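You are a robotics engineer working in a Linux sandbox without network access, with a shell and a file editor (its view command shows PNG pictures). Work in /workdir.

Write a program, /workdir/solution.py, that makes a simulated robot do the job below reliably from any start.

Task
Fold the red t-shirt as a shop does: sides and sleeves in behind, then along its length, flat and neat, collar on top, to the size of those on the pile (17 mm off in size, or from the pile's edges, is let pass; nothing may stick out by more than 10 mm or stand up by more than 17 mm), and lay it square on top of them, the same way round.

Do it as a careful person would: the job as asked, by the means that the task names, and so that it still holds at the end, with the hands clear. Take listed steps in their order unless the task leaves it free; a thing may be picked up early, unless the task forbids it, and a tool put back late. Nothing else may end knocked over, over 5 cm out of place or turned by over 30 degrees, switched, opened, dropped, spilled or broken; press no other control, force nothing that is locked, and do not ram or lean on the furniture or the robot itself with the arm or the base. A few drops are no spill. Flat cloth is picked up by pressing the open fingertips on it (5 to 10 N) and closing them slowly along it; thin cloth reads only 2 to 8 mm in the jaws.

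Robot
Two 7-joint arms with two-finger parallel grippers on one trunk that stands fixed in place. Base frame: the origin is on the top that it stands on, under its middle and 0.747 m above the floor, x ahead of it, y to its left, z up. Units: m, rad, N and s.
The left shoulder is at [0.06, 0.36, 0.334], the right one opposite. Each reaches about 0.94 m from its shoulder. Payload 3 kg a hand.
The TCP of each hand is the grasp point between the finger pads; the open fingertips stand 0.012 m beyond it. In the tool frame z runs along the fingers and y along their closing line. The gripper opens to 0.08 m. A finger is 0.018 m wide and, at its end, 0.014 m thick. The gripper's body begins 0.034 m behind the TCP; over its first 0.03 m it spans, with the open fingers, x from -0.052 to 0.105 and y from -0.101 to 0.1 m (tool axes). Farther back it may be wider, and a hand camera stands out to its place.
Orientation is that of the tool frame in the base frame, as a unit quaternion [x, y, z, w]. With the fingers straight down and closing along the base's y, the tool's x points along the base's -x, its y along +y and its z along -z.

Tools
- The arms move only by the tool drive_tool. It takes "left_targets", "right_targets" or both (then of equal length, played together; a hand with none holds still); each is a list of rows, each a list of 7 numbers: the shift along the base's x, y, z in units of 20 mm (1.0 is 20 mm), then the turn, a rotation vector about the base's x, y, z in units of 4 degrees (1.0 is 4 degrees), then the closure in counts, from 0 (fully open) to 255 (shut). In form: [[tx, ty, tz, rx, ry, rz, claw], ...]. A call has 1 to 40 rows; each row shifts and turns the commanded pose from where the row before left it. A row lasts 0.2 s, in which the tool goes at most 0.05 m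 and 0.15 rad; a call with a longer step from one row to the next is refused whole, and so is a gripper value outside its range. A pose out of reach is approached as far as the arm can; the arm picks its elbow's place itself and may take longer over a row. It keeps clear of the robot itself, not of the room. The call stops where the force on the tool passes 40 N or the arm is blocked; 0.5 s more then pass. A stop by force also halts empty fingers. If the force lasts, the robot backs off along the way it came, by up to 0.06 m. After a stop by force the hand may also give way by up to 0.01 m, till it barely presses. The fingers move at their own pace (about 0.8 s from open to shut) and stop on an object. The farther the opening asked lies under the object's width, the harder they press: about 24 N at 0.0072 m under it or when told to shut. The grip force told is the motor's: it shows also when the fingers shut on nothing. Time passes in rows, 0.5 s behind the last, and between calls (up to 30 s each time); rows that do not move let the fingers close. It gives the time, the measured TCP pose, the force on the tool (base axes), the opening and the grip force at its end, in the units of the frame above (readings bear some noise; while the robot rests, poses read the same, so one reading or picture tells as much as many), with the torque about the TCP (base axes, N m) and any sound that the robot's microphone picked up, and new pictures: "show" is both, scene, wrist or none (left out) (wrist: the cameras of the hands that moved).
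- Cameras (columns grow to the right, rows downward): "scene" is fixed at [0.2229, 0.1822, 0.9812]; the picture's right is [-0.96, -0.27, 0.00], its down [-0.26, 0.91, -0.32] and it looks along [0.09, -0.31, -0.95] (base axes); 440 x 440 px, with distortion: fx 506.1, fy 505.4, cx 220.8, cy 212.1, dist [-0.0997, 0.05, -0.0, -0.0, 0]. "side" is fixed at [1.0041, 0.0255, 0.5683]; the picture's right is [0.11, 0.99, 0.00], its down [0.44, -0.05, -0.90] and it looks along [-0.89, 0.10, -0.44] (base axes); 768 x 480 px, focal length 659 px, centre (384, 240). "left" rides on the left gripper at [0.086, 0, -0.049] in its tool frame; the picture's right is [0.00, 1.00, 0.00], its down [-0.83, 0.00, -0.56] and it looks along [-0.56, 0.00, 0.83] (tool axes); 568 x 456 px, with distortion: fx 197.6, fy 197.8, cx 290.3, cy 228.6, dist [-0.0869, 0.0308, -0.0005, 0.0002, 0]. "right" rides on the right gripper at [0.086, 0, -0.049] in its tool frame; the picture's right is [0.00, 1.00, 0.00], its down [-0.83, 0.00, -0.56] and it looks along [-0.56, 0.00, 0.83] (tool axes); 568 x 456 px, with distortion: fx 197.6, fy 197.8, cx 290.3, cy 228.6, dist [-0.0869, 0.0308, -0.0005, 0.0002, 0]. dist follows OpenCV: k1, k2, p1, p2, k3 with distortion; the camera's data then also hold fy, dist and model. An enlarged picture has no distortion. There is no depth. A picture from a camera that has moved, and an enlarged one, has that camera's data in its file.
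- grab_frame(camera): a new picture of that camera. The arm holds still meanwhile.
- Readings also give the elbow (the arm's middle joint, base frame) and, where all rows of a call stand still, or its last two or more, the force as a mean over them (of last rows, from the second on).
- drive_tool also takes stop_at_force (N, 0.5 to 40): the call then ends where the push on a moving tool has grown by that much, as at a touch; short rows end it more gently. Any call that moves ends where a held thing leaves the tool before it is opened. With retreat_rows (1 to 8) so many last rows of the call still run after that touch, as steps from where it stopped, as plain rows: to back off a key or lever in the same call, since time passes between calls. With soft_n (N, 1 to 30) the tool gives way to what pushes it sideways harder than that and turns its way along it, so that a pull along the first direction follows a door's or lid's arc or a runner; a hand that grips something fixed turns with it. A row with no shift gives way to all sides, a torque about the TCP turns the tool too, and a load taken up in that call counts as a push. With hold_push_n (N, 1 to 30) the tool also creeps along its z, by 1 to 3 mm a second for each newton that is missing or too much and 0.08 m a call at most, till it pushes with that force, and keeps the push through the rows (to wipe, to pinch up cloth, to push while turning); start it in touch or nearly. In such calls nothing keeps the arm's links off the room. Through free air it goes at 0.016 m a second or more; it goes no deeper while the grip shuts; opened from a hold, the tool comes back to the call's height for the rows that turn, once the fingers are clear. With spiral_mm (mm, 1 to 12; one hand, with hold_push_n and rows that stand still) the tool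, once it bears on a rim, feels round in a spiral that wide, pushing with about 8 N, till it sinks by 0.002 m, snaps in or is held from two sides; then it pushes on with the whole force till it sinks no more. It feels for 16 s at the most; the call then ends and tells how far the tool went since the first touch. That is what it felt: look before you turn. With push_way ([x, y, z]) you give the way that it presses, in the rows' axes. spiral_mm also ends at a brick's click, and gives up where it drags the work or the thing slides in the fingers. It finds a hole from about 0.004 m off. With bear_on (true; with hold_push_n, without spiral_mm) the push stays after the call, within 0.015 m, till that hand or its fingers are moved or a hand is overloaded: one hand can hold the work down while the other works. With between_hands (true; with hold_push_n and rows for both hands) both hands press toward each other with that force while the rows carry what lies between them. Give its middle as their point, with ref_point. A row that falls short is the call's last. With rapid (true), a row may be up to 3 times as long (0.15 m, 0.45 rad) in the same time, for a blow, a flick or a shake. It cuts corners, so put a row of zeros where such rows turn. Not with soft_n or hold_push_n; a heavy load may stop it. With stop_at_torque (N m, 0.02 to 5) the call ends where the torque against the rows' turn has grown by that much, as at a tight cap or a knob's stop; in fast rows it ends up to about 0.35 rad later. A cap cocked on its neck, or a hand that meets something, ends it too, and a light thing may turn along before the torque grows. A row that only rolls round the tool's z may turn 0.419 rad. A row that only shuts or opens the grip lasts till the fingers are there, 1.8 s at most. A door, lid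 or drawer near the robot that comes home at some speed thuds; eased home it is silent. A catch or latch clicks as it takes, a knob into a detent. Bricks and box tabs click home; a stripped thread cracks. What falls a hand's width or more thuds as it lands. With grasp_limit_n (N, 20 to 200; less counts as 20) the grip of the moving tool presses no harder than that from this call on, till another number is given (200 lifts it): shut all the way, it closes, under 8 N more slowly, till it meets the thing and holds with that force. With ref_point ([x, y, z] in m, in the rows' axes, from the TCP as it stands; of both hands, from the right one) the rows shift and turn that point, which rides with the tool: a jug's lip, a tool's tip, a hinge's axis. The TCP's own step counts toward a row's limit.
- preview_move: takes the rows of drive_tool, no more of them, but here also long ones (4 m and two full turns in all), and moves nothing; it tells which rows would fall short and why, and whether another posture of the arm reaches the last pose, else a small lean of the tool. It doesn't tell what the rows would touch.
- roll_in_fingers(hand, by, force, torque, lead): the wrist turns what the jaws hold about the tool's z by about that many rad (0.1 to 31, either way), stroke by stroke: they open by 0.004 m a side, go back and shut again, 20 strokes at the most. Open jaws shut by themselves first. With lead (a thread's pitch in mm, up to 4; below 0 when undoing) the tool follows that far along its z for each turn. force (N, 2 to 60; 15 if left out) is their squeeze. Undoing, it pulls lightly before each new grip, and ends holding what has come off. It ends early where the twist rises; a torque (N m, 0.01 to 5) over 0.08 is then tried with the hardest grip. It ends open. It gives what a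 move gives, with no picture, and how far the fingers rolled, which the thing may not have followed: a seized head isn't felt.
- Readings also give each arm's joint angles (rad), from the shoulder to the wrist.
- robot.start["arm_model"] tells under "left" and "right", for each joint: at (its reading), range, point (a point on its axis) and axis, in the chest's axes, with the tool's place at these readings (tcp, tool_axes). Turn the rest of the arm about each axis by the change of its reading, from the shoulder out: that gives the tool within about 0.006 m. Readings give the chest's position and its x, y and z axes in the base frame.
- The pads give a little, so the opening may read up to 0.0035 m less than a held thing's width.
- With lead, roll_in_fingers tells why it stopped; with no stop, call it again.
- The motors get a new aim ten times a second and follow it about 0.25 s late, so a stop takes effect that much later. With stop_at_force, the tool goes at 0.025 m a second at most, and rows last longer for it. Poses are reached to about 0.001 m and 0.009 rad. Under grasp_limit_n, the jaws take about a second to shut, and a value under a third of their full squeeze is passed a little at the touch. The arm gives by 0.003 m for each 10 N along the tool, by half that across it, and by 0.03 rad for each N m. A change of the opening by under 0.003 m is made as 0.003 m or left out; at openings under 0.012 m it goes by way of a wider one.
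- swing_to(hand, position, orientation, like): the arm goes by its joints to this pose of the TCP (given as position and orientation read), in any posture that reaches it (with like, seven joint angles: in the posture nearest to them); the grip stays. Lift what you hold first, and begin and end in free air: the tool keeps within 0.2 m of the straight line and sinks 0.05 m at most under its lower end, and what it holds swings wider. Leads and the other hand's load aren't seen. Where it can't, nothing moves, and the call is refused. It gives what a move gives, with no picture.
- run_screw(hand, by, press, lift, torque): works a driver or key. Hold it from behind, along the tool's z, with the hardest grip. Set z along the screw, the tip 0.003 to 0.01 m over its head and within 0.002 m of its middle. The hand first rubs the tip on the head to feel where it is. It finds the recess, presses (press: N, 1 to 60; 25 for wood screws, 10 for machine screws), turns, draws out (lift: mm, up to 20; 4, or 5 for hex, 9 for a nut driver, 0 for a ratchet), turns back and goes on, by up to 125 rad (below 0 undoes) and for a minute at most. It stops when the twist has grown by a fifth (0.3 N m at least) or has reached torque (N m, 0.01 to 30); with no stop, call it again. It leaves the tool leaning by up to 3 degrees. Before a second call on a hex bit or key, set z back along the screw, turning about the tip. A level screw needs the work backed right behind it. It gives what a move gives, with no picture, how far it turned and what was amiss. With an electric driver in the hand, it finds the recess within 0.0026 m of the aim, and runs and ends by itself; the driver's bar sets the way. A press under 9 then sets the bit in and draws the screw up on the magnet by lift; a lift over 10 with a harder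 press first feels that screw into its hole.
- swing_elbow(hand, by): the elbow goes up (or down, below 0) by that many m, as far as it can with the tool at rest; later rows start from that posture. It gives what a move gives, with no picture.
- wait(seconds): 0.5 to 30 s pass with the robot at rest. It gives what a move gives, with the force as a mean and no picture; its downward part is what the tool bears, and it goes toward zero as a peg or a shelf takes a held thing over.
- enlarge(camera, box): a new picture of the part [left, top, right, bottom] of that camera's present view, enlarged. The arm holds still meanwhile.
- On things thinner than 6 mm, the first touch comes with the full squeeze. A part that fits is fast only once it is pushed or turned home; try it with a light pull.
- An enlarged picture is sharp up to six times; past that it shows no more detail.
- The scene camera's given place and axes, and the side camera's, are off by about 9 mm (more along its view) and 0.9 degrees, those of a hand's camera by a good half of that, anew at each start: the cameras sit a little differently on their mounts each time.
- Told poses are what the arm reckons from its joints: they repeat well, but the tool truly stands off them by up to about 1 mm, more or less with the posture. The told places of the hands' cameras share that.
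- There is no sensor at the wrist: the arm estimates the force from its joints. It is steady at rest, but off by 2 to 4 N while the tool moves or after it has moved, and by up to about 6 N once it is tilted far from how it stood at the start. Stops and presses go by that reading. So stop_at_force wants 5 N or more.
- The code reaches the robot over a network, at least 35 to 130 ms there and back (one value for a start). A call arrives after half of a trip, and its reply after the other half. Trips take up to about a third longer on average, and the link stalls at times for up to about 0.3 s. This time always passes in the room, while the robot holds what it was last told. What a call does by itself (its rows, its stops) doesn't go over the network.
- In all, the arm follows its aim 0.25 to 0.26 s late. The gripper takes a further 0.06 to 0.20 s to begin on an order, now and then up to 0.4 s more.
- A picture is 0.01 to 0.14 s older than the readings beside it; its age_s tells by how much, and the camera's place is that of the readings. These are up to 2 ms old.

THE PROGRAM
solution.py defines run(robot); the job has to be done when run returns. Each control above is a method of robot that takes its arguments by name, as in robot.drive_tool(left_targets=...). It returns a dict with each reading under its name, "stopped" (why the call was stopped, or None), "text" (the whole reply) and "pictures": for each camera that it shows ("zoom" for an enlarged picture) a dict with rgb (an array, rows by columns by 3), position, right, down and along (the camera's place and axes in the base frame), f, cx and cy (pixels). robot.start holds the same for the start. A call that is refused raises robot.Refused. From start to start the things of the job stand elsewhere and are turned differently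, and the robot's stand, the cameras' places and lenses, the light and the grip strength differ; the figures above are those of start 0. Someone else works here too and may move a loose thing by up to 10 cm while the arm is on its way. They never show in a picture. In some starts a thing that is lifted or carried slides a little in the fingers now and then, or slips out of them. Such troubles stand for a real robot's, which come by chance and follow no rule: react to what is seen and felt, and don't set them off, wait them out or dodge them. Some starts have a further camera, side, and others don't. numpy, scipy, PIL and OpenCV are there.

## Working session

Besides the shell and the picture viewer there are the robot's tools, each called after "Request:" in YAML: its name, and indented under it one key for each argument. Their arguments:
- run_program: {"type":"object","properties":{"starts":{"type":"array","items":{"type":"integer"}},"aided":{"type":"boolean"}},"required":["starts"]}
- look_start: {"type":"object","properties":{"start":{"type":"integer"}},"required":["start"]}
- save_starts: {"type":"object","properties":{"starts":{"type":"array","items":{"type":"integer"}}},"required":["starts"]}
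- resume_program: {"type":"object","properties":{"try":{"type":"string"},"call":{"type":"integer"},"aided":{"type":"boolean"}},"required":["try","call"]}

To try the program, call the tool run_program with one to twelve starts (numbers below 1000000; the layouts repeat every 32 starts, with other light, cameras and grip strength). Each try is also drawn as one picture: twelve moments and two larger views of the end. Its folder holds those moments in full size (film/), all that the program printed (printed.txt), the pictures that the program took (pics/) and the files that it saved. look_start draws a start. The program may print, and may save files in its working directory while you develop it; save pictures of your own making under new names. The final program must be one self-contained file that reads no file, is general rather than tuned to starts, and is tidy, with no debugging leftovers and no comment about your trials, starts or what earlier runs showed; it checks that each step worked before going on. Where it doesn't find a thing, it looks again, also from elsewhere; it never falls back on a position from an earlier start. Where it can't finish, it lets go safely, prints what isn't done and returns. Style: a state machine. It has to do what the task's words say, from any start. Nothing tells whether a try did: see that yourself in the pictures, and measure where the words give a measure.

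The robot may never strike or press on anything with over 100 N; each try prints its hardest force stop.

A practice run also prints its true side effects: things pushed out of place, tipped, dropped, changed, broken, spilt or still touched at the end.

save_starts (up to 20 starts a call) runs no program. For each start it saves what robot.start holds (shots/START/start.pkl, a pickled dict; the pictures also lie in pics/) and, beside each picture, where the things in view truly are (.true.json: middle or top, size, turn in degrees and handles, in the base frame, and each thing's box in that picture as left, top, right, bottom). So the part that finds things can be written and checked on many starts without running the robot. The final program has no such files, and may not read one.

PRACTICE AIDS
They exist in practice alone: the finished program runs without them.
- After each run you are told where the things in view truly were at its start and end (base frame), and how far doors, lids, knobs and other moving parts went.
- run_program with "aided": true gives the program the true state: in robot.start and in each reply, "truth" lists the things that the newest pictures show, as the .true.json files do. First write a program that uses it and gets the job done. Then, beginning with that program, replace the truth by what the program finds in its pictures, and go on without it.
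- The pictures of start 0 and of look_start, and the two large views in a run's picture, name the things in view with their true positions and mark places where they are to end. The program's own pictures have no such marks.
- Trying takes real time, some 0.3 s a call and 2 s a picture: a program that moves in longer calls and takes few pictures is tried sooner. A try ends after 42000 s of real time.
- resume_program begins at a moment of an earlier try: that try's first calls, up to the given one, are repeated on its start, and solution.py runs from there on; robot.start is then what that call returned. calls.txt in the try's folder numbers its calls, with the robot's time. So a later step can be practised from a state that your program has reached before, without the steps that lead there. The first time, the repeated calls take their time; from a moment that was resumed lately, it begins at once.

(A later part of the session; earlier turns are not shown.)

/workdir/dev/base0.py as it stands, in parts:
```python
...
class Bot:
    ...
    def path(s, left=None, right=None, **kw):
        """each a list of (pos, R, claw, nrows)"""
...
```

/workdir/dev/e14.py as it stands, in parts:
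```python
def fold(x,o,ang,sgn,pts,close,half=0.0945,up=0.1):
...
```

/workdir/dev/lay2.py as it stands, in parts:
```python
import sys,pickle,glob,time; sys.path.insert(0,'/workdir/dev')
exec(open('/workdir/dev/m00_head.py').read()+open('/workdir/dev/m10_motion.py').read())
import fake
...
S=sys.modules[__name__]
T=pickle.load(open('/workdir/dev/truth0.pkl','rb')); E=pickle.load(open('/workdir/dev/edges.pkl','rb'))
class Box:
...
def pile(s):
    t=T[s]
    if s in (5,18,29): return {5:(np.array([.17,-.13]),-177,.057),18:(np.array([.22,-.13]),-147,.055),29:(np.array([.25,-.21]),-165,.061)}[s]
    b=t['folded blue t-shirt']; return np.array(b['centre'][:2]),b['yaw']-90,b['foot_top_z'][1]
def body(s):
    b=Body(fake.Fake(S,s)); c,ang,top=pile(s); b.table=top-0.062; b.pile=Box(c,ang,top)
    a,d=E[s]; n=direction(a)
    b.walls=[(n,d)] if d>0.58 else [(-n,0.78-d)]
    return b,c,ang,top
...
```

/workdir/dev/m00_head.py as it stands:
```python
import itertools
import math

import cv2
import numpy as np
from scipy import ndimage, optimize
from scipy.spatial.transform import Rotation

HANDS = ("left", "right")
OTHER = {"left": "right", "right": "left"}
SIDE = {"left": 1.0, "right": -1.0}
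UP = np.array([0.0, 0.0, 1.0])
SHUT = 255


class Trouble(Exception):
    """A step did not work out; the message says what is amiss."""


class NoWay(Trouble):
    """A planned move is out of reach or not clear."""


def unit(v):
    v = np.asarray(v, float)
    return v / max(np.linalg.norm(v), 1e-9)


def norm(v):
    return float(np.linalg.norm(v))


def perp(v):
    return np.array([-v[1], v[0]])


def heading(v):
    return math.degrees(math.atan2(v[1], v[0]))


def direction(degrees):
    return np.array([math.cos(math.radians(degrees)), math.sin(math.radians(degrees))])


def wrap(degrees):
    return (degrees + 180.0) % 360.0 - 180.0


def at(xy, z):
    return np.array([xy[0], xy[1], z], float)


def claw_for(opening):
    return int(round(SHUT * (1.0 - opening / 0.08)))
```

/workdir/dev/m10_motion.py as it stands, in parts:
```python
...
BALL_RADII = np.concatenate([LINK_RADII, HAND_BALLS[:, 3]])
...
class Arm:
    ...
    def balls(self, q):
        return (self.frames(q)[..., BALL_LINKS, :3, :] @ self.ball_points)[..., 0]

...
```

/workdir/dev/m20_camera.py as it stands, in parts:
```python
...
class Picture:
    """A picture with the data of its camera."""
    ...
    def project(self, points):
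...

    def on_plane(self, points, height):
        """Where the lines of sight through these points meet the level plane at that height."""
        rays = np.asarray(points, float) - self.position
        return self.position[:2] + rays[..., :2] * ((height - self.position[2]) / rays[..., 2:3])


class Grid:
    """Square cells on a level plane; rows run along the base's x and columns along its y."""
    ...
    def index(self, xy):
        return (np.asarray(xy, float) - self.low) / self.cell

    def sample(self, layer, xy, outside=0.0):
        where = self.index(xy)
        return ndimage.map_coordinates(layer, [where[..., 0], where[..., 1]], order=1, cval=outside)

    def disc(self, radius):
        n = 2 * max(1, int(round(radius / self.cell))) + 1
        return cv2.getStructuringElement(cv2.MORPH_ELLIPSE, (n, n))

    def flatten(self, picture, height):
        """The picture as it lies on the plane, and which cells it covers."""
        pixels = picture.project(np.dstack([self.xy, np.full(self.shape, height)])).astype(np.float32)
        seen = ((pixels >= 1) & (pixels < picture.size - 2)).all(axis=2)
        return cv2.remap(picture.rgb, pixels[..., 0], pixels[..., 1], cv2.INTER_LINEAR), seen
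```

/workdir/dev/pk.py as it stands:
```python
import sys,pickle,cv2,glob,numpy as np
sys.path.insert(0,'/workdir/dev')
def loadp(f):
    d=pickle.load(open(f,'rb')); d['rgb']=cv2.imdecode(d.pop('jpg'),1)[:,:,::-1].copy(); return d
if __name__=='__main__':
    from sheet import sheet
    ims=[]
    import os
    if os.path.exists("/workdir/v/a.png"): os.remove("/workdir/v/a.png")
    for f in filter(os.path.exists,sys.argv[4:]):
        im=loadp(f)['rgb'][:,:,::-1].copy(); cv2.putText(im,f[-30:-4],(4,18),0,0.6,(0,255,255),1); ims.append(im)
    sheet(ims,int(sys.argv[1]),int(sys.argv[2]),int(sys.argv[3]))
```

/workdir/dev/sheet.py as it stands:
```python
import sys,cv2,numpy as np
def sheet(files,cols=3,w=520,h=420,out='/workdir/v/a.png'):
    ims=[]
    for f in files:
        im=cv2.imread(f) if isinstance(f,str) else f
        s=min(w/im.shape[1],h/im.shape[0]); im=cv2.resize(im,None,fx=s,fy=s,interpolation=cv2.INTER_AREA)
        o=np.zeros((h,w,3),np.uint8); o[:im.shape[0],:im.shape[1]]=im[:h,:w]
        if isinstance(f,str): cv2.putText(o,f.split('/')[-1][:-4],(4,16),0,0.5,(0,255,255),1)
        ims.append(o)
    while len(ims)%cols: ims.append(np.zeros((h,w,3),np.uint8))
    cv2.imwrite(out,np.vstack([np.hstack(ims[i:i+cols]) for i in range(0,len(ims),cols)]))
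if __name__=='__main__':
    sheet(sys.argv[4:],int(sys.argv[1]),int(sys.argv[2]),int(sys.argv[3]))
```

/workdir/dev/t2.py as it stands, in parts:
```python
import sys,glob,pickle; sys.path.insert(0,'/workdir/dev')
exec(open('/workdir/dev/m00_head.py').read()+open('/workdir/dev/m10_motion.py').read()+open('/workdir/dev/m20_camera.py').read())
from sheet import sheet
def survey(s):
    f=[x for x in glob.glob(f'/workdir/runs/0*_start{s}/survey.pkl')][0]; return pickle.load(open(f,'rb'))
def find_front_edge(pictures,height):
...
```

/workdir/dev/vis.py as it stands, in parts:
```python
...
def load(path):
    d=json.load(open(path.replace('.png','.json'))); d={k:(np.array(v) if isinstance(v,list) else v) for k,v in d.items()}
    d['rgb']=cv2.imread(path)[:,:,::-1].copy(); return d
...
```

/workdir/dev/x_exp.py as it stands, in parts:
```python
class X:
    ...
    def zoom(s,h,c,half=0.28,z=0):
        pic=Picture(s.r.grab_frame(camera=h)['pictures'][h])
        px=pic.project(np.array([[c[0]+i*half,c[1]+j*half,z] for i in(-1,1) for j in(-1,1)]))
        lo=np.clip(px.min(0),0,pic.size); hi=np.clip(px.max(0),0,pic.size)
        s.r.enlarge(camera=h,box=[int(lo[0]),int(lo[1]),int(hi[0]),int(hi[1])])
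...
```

```bash
cd /workdir/dev; python3 - <<'E'
from pk import loadp
for f in ('p004_left','p005_zoom'):
    d=loadp(f'../runs/020_start0/{f}.pkl'); print(d.pop('rgb').shape,d)
E
cat > m30_sight.py <<'E'


def tones(rgb, ground):
    """The colours in units of the table top's, which is the bright part of the given cells."""
    values = rgb[ground].astype(np.float32)
    white = np.median(values[values[:, 1] >= np.percentile(values[:, 1], 80)], axis=0)
    return np.moveaxis((cv2.GaussianBlur(rgb.astype(np.float32), (0, 0), 0.7) + 3) / (white + 3), 2, 0)


def is_red(red, green, blue):
    return (red > 1.32 * green) & (red > 1.28 * blue) & (green < 1.9 * blue)


def is_blue(red, green, blue):
    return (blue > 1.35 * red) & (blue > 1.16 * green)


def largest_patch(mask):
    """The largest connected part of a mask, with its holes filled."""
    mask = cv2.morphologyEx(mask.astype(np.uint8), cv2.MORPH_OPEN, np.ones((3, 3), np.uint8))
    contours = cv2.findContours(mask, cv2.RETR_EXTERNAL, cv2.CHAIN_APPROX_SIMPLE)[0]
    patch = np.zeros_like(mask)
    if contours:
        cv2.drawContours(patch, [max(contours, key=cv2.contourArea)], 0, 1, -1)
    return patch > 0


# ----------------------------------------------------------------------------------------------
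# Shapes
#
# A place on a shirt is two numbers: how far up from the hem, and how far to the left of the middle.
# ----------------------------------------------------------------------------------------------

BODY, LENGTH = 0.156, 0.436
SLEEVE_TIP = np.array([0.33, 0.248])
HALF_SHIRT = np.array([[0, BODY], [0.253, BODY], [0.25, 0.199], SLEEVE_TIP, [0.384, 0.16], [0.421, 0.07],
                       [LENGTH, 0.054], [0.425, 0.03]])
PACKET = np.array([0.229, 0.189])


def pattern(right=-1.0, left=1.0, bottom=0.0):
    """Points evenly spread round a t-shirt that is cut off at these lines."""
    corners = np.vstack([HALF_SHIRT, HALF_SHIRT[::-1] * [1, -1]])
    for column, bound, sign in ((1, right, 1), (1, left, -1), (0, bottom, 1)):
        kept = []
        for a, b in zip(corners, np.roll(corners, -1, axis=0)):
            in_a, in_b = sign * (a[column] - bound), sign * (b[column] - bound)
            kept += [a] if in_a >= 0 else []
            kept += [a + (b - a) * in_a / (in_a - in_b)] if in_a * in_b < 0 else []
        corners = np.array(kept)
    corners = np.vstack([corners, corners[:1]])
    run = np.r_[0, np.cumsum(np.linalg.norm(np.diff(corners, axis=0), axis=1))]
    marks = np.arange(0, run[-1], 0.006)
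    return np.c_[np.interp(marks, run, corners[:, 0]), np.interp(marks, run, corners[:, 1])]


class Frame:
    """A shirt's own axes on the table: the origin, the heading from hem to collar, and the scales."""

    def __init__(self, origin, angle, scale=(1.0, 1.0)):
        self.origin, self.angle, self.scale = np.array(origin, float), float(angle), np.array(scale, float)
        self.axes = np.array([direction(angle), direction(angle + 90)])

    def place(self, own):
        return self.origin + (np.asarray(own, float) * self.scale) @ self.axes

    def own(self, xy):
        return (np.asarray(xy, float)[..., :2] - self.origin) @ self.axes.T / self.scale


class Outline:
    """A patch of one colour on a level plane, as far as all the pictures agree on it."""

    def __init__(self, pictures, colour, height, table, grid):
        self.grid, self.height = grid, height
        on_table = table.inset(grid.xy) > 0.002
        votes, views = np.zeros(grid.shape, int), np.zeros(grid.shape, int)
        for picture in pictures:
            rgb, seen = grid.flatten(picture, height)
            seen &= on_table & picture.unhidden(np.dstack([grid.xy, np.full(grid.shape, height)]))
            if seen.any():
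                votes += seen & colour(*tones(rgb, seen))
                views += seen
        self.seen = views > 0
        self.mask = largest_patch(self.seen & (votes == views))
        self.area = self.mask.sum() * grid.cell ** 2
        self.printed = (self.mask & (votes == 0)).sum() * grid.cell ** 2
        self.points = grid.xy[self.mask]
        self.middle = self.points.mean(axis=0) if self.area else None
        inside, outside, in_view = (cv2.distanceTransform(m.astype(np.uint8), cv2.DIST_L2, 5)
                                    for m in (self.mask | ~self.seen, ~self.mask, self.seen))
        self.depths = grid.cell * np.where(self.mask, inside - 0.5, 0.5 - outside)
        self.in_view = grid.cell * in_view

    def depth(self, xy):
        """How far inside the patch these places are."""
        return self.grid.sample(self.depths, xy, -0.1)

    def shows(self, xy):
        return self.grid.sample(self.in_view, xy) > 0.006

    def agreement(self, xy, within=0.007):
        """For each of these places, how well it lies on the outline, from 0 to 1; unseen ones count a half."""
        return np.where(self.shows(xy), np.exp(-(self.depth(xy) / within) ** 2), 0.5)

    def refine(self, frame, points):
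        """The frame near this one in which the points lie best on the outline."""
        middle = points.mean(axis=0)

        def framed(x):
            trial = Frame((0, 0), frame.angle + 300 * x[2], frame.scale * (1 + 5 * x[3:]))
            return Frame(frame.place(middle) + x[:2] - trial.place(middle), trial.angle, trial.scale)

        def gaps(x):
            trial = framed(x)
            xy = trial.place(points)
            return np.r_[self.depth(xy) * self.shows(xy), np.repeat(0.015 * (trial.scale - 1), 8)]

        x = np.zeros(5)
        for softness in (0.01, 0.003):
            x = optimize.least_squares(gaps, x, loss="cauchy", f_scale=softness, x_scale=0.01, max_nfev=15).x
        return framed(x)

    def fit(self, points, angles=range(0, 360, 4)):
        """The frame in which a pattern lies best on the outline, going by its lower edge."""
        angles, cells, bottom = np.array(angles, float), self.points[::5], points[:, 0].min()
        low = points[points[:, 0] < bottom + 0.1, 1]
        frames = []
        for angle in angles:
            own = Frame((0, 0), angle).own(cells)
            edge = np.percentile(own[:, 0], 2) - 0.006
            across = np.percentile(own[own[:, 0] < edge + 0.1, 1], [2, 98]).mean()
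            frames.append(Frame(Frame((0, 0), angle).place([edge - bottom, across - (low.min() + low.max()) / 2]), angle))
        scores = np.array([self.agreement(f.place(points), 0.014).mean() for f in frames])
        best = []
        while len(best) < 4 and scores.max() > 0:
            best.append(self.refine(frames[scores.argmax()], points))
            scores[np.abs(wrap(angles - angles[scores.argmax()])) < 25] = 0
        return max(best, key=lambda f: self.agreement(f.place(points), 0.005).mean() - np.abs(f.scale - 1).sum())

    def tip(self, place, inset):
        """A place to pinch the corner near this place, and the heading in which that corner points."""
        near = self.points[np.linalg.norm(self.points - place, axis=1) < 0.04]
        outward = unit(place - near.mean(axis=0))
        return place - inset * outward, heading(outward)

    def farthest(self, place):
        return self.points[np.linalg.norm(self.points - place, axis=1).argmax()]


# ----------------------------------------------------------------------------------------------
# The table and the pile
# ----------------------------------------------------------------------------------------------

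# The plates under the arms: the middle of the left one, and half their size.
PLATE, PLATE_HALF = np.array([0.03, 0.36]), np.array([0.13, 0.10])


def box_distance(offsets, half):
    beyond = np.abs(offsets) - half
    return np.linalg.norm(np.maximum(beyond, 0), axis=-1) + np.minimum(beyond.max(axis=-1), 0)


class Table:
    """The top that the robot stands on: its front edge, and whether a wall rises there."""

    def __init__(self, pictures):
        self.height = -0.005
        angle, self.far = self.front_edge(pictures)
        self.normal = direction(angle)
        self.walled = max(self.wall_match(pictures, self.far + gap) for gap in np.arange(-0.01, 0.08, 0.005)) > 0.3

    def front_edge(self, pictures):
        """Heading and distance of the nearest long straight edge ahead."""
        grid = Grid((-0.1, -0.75), (0.9, 0.75), 0.004)
        angles, fars, along = np.arange(-45, 45.1), np.arange(0.24, 0.86, 0.004), np.arange(-0.42, 0.421, 0.012)
        slopes = []
        for picture in pictures:
            rgb, seen = grid.flatten(picture, self.height)
            tone = cv2.GaussianBlur(np.log(rgb.astype(np.float32) + 12), (0, 0), 1.0)
            slopes.append((*np.gradient(tone, axis=(0, 1)), cv2.erode(seen.astype(np.uint8), grid.disc(0.012))))
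        score = np.zeros((len(angles), len(fars)))
        for i, angle in enumerate(angles):
            normal = direction(angle)
            cells = grid.index(fars[:, None, None] * normal + along[:, None] * perp(normal))
            cells = tuple(np.moveaxis(np.clip(np.round(cells).astype(int), 0, np.array(grid.shape) - 1), 2, 0))
            edges = [(np.linalg.norm(dx[cells] * normal[0] + dy[cells] * normal[1], axis=-1)
                      - 2 * np.linalg.norm(dy[cells] * normal[0] - dx[cells] * normal[1], axis=-1)) * seen[cells]
                     for dx, dy, seen in slopes]
            score[i] = np.clip(np.max(edges, axis=0) / 0.06, 0, 1).mean(axis=1)
        profile = score.max(axis=0)
        first = int(np.argmax(profile > 0.7 * profile.max()))
        peak = first + int(np.argmax(profile[first:first + 8]))
        return angles[np.argmax(score[:, peak])], fars[peak]

    def wall_match(self, pictures, far):
        """How alike two pictures are on an upright plane at this distance."""
        along, up = np.meshgrid(np.arange(-0.4, 0.4, 0.005), np.arange(0.02, 0.16, 0.005))
        points = np.dstack([far * self.normal + along[..., None] * perp(self.normal), up])
        details = []
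        for picture in pictures:
            pixels = picture.project(points).astype(np.float32)
            tone = np.log(cv2.remap(picture.rgb, pixels[..., 0], pixels[..., 1], cv2.INTER_LINEAR)[..., 1] + 12.0)
            details.append(np.tanh(20 * (cv2.GaussianBlur(tone, (0, 0), 1) - cv2.GaussianBlur(tone, (0, 0), 4))).ravel())
        return np.corrcoef(*details)[0, 1]

    def inset(self, xy):
        return self.far - np.asarray(xy)[..., :2] @ self.normal


class Pile:
    """The folded shirts: the height of their top, and its frame with the origin in the middle of the fold."""

    def __init__(self, pictures, table):
        wide = Grid((-0.1, -0.85), (0.8, 0.85), 0.005)
        found = max((Outline([p], is_blue, table.height + 0.05, table, wide) for p in pictures), key=lambda o: o.area)
        if found.area < 0.02:
            raise Trouble("the pile is not in sight")
        grid = Grid(found.middle - 0.22, found.middle + 0.22, 0.002)
        self.top = table.height + 0.063
        outline = Outline(pictures, is_blue, self.top - 0.008, table, grid)
        points = pattern(-PACKET[1] / 2, PACKET[1] / 2, LENGTH - PACKET[0]) - [LENGTH - PACKET[0], 0]
        frame = outline.fit(points)
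        self.match = outline.agreement(frame.place(points)).mean()
        self.frame, self.size, self.outline = Frame(frame.origin, frame.angle), PACKET * frame.scale, outline
        self.middle = self.frame.place([self.size[0] / 2, 0])

    def beside(self, xy):
        return box_distance(self.frame.own(xy) - [self.size[0] / 2, 0], self.size / 2 + 0.008)

    def distance(self, points):
        return np.maximum(self.beside(points), points[..., 2] - self.top)
E
python3 - <<'E'
s=open('m20_camera.py').read()
s=s.replace('''    def on_plane(self''','''    def unhidden(self, points):
        """Which of these points a hand's camera sees clear of its own fingers."""
        local = (points - self.position) @ self.axes.T
        return local[..., 1] < 0.26 * local[..., 2]

    def on_plane(self''')
open('m20_camera.py','w').write(s)
E
cat > t3.py <<'E'
import sys,glob,pickle,time; sys.path.insert(0,'/workdir/dev')
exec(''.join(open(f'/workdir/dev/{m}.py').read() for m in ('m00_head','m10_motion','m20_camera','m30_sight')))
from sheet import sheet
T=pickle.load(open('/workdir/dev/truth0.pkl','rb')); ims=[]
for s in range(32):
    P=pickle.load(open(glob.glob(f'/workdir/runs/0*_start{s}/survey.pkl')[0],'rb'))['pictures']; pics=[Picture(P[h]) for h in HANDS]
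    t0=time.time(); tb=Table(pics); m=[tb.wall_match(pics,tb.far+g) for g in np.arange(-0.01,0.08,0.005)]; t1=time.time()
    p=Pile(pics,tb); b=T[s].get('folded blue t-shirt')
    print(s,round(tb.far,2),'wall',round(max(m),2),round(-0.01+0.005*np.argmax(m),3),'pile',p.size.round(3),round(p.match,2),*(((p.middle-b['centre'][:2]).round(3),round(wrap(p.frame.angle-b['yaw']-90),1)) if b else (p.middle.round(3),round(p.frame.angle))),'t',round(t1-t0,1),round(time.time()-t1,1))
    g=p.outline.grid; im=g.flatten(pics[int(p.middle[1]<0)],p.outline.height)[0][:,:,::-1].copy()
    for q in g.index(p.frame.place((pattern(-PACKET[1]/2,PACKET[1]/2,LENGTH-PACKET[0])-[LENGTH-PACKET[0],0])*p.size/PACKET)): im[int(round(q[0])),int(round(q[1]))]=(0,0,255)
    ims.append(im[25:-25,25:-25])
sheet(ims[:12],6,250,250)
E
python3 t3.py
```

```text
(456, 568, 3) {'position': array([0.3739, 0.1996, 0.4528]), 'right': array([0.0198, 0.9997, 0.015 ]), 'down': array([ 0.994 , -0.0213,  0.1078]), 'along': array([ 0.1081,  0.0127, -0.9941]), 'f': 197.6, 'cx': 290.3, 'cy': 228.6, 'fy': 197.8, 'dist': array([-0.0869,  0.0308, -0.0005,  0.0002,  0.    ]), 'model': 'radial', 'age_s': 0.035, 'kw': {'camera': 'left'}}
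(453, 568, 3) {'position': array([0.3738, 0.1995, 0.4529]), 'right': array([0.0201, 0.9997, 0.0153]), 'down': array([ 0.994 , -0.0216,  0.1074]), 'along': array([ 0.1077,  0.013 , -0.9941]), 'f': 384.5, 'cx': 481.1, 'cy': 308.9, 'age_s': 0.022, 'kw': {'camera': 'left', 'box': [81, 78, 310, 298]}}
0 0.53 wall 0.05 0.01 pile [0.212 0.172] 0.92 [ 0.003 -0.012] -0.0 t 0.2 0.1
1 0.51 wall 0.52 -0.01 pile [0.223 0.177] 0.89 [-0.009  0.   ] 0.5 t 0.2 0.1
2 0.44 wall 0.16 0.0 pile [0.214 0.177] 0.8 [0.004 0.005] 2.0 t 0.3 0.1
3 0.48 wall 0.66 -0.01 pile [0.212 0.173] 0.92 [ 0.002 -0.001] 0.8 t 0.3 0.1
4 0.68 wall 0.27 0.015 pile [0.214 0.164] 0.88 [0.004 0.001] 0.4 t 0.3 0.1
5 0.66 wall 0.48 0.01 pile [0.217 0.17 ] 0.92 [ 0.186 -0.144] 16 t 0.3 0.1
6 0.5 wall 0.28 -0.005 pile [0.215 0.173] 0.91 [-0.006  0.005] 0.6 t 0.2 0.1
7 0.71 wall 0.27 0.0 pile [0.222 0.175] 0.87 [-0.004 -0.01 ] 1.9 t 0.2 0.1
8 0.53 wall 0.08 -0.005 pile [0.22  0.175] 0.9 [-0.007  0.01 ] 1.0 t 0.2 0.1
9 0.46 wall 0.04 0.015 pile [0.219 0.176] 0.9 [0.009 0.009] 1.2 t 0.2 0.1
10 0.45 wall 0.01 0.035 pile [0.217 0.173] 0.91 [-0.001  0.005] 1.3 t 0.2 0.1
11 0.4 wall 0.29 0.0 pile [0.22  0.177] 0.9 [-0.001  0.014] 1.6 t 0.3 0.1
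12 0.68 wall 0.22 0.035 pile [0.22  0.175] 0.84 [-0.011 -0.005] 1.0 t 0.2 0.1
13 0.47 wall 0.07 0.005 pile [0.216 0.173] 0.91 [0.004 0.005] 1.4 t 0.3 0.1
14 0.38 wall 0.03 0.035 pile [0.213 0.17 ] 0.86 [ 0.001 -0.009] 0.7 t 0.2 0.1
15 0.39 wall 0.14 0.0 pile [0.221 0.176] 0.9 [-0.003  0.007] -0.4 t 0.2 0.1
16 0.49 wall 0.58 -0.01 pile [0.209 0.172] 0.94 [-0.001 -0.004] -0.3 t 0.2 0.1
17 0.33 wall 0.18 0.015 pile [0.219 0.175] 0.91 [0.002 0.006] 0.7 t 0.2 0.1
18 0.68 wall 0.19 0.04 pile [0.213 0.164] 0.89 [ 0.237 -0.125] 42 t 0.2 0.1
19 0.63 wall 0.35 -0.01 pile [0.222 0.178] 0.91 [ 0.003 -0.002] 1.0 t 0.2 0.1
20 0.71 wall 0.4 0.015 pile [0.217 0.174] 0.91 [-0.002 -0.004] 0.7 t 0.2 0.1
21 0.68 wall 0.37 0.01 pile [0.224 0.18 ] 0.91 [-0.006 -0.009] 2.1 t 0.2 0.1
22 0.51 wall 0.09 -0.01 pile [0.217 0.173] 0.91 [-0.005 -0.002] 0.6 t 0.2 0.1
23 0.48 wall 0.05 0.01 pile [0.222 0.176] 0.89 [0.005 0.004] 0.9 t 0.2 0.1
24 0.53 wall 0.07 0.0 pile [0.209 0.151] 0.88 [ 0.003 -0.005] -0.2 t 0.2 0.1
25 0.53 wall 0.47 -0.01 pile [0.215 0.172] 0.91 [-0.001 -0.002] 1.4 t 0.2 0.1
26 0.63 wall 0.28 0.01 pile [0.219 0.174] 0.91 [-0.013  0.001] 0.5 t 0.2 0.1
27 0.48 wall 0.07 0.045 pile [0.205 0.168] 0.92 [-0.003 -0.001] 1.6 t 0.2 0.1
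28 0.48 wall 0.06 0.075 pile [0.215 0.17 ] 0.9 [-0.006 -0.001] 0.4 t 0.2 0.1
29 0.69 wall 0.36 0.005 pile [0.206 0.173] 0.92 [ 0.272 -0.233] 26 t 0.2 0.1
30 0.49 wall 0.11 0.075 pile [0.21  0.162] 0.9 [-0.004  0.003] -0.1 t 0.2 0.1
31 0.49 wall 0.32 -0.01 pile [0.212 0.17 ] 0.94 [-0.004 -0.003] 0.7 t 0.2 0.1
```

View /workdir/v/a.png

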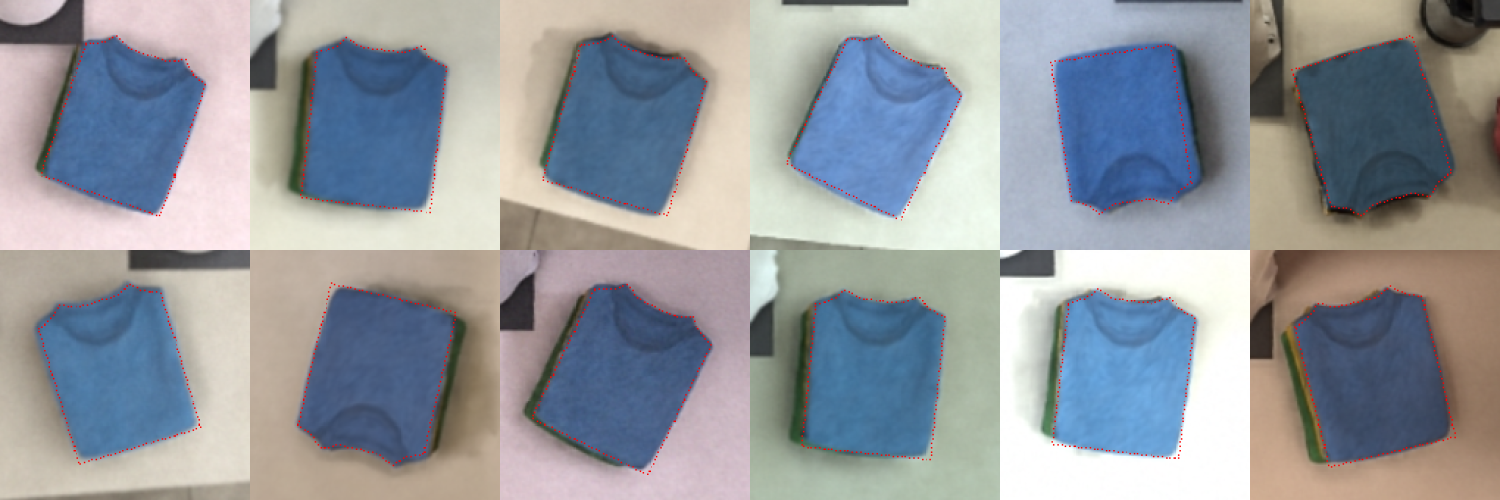

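```bash
cd /workdir; cat > /tmp/w/q.py <<'E'
import sys; sys.path.insert(0,'/workdir/dev')
from lay2 import *
for s in range(32):
    b,c,ang,top=body(s); a,d=E[s]; n=direction(a)
    ext=max((b.arms[h].balls(b.now[h].q)[:,:2]@n+BALL_RADII).max() for h in HANDS)
    print(s,round(d,2),round(ext,2),round(ext-d,2),end=' | ')
E
python3 /tmp/w/q.py
```

```text
0 0.53 0.62 0.1 | 1 0.51 0.7 0.19 | 2 0.44 0.63 0.19 | 3 0.48 0.59 0.12 | 4 0.68 0.59 -0.08 | 5 0.66 0.66 0.0 | 6 0.5 0.69 0.19 | 7 0.71 0.6 -0.1 | 8 0.53 0.59 0.06 | 9 0.46 0.6 0.13 | 10 0.45 0.64 0.19 | 11 0.4 0.61 0.2 | 12 0.68 0.64 -0.04 | 13 0.47 0.66 0.18 | 14 0.38 0.53 0.15 | 15 0.39 0.57 0.18 | 16 0.49 0.72 0.24 | 17 0.33 0.57 0.23 | 18 0.68 0.67 -0.01 | 19 0.63 0.59 -0.04 | 20 0.71 0.6 -0.11 | 21 0.68 0.61 -0.07 | 22 0.51 0.59 0.09 | 23 0.48 0.64 0.16 | 24 0.53 0.69 0.16 | 25 0.53 0.62 0.09 | 26 0.63 0.54 -0.1 | 27 0.48 0.62 0.15 | 28 0.48 0.67 0.18 | 29 0.69 0.64 -0.05 | 30 0.49 0.67 0.17 | 31 0.49 0.63 0.13 | 
```

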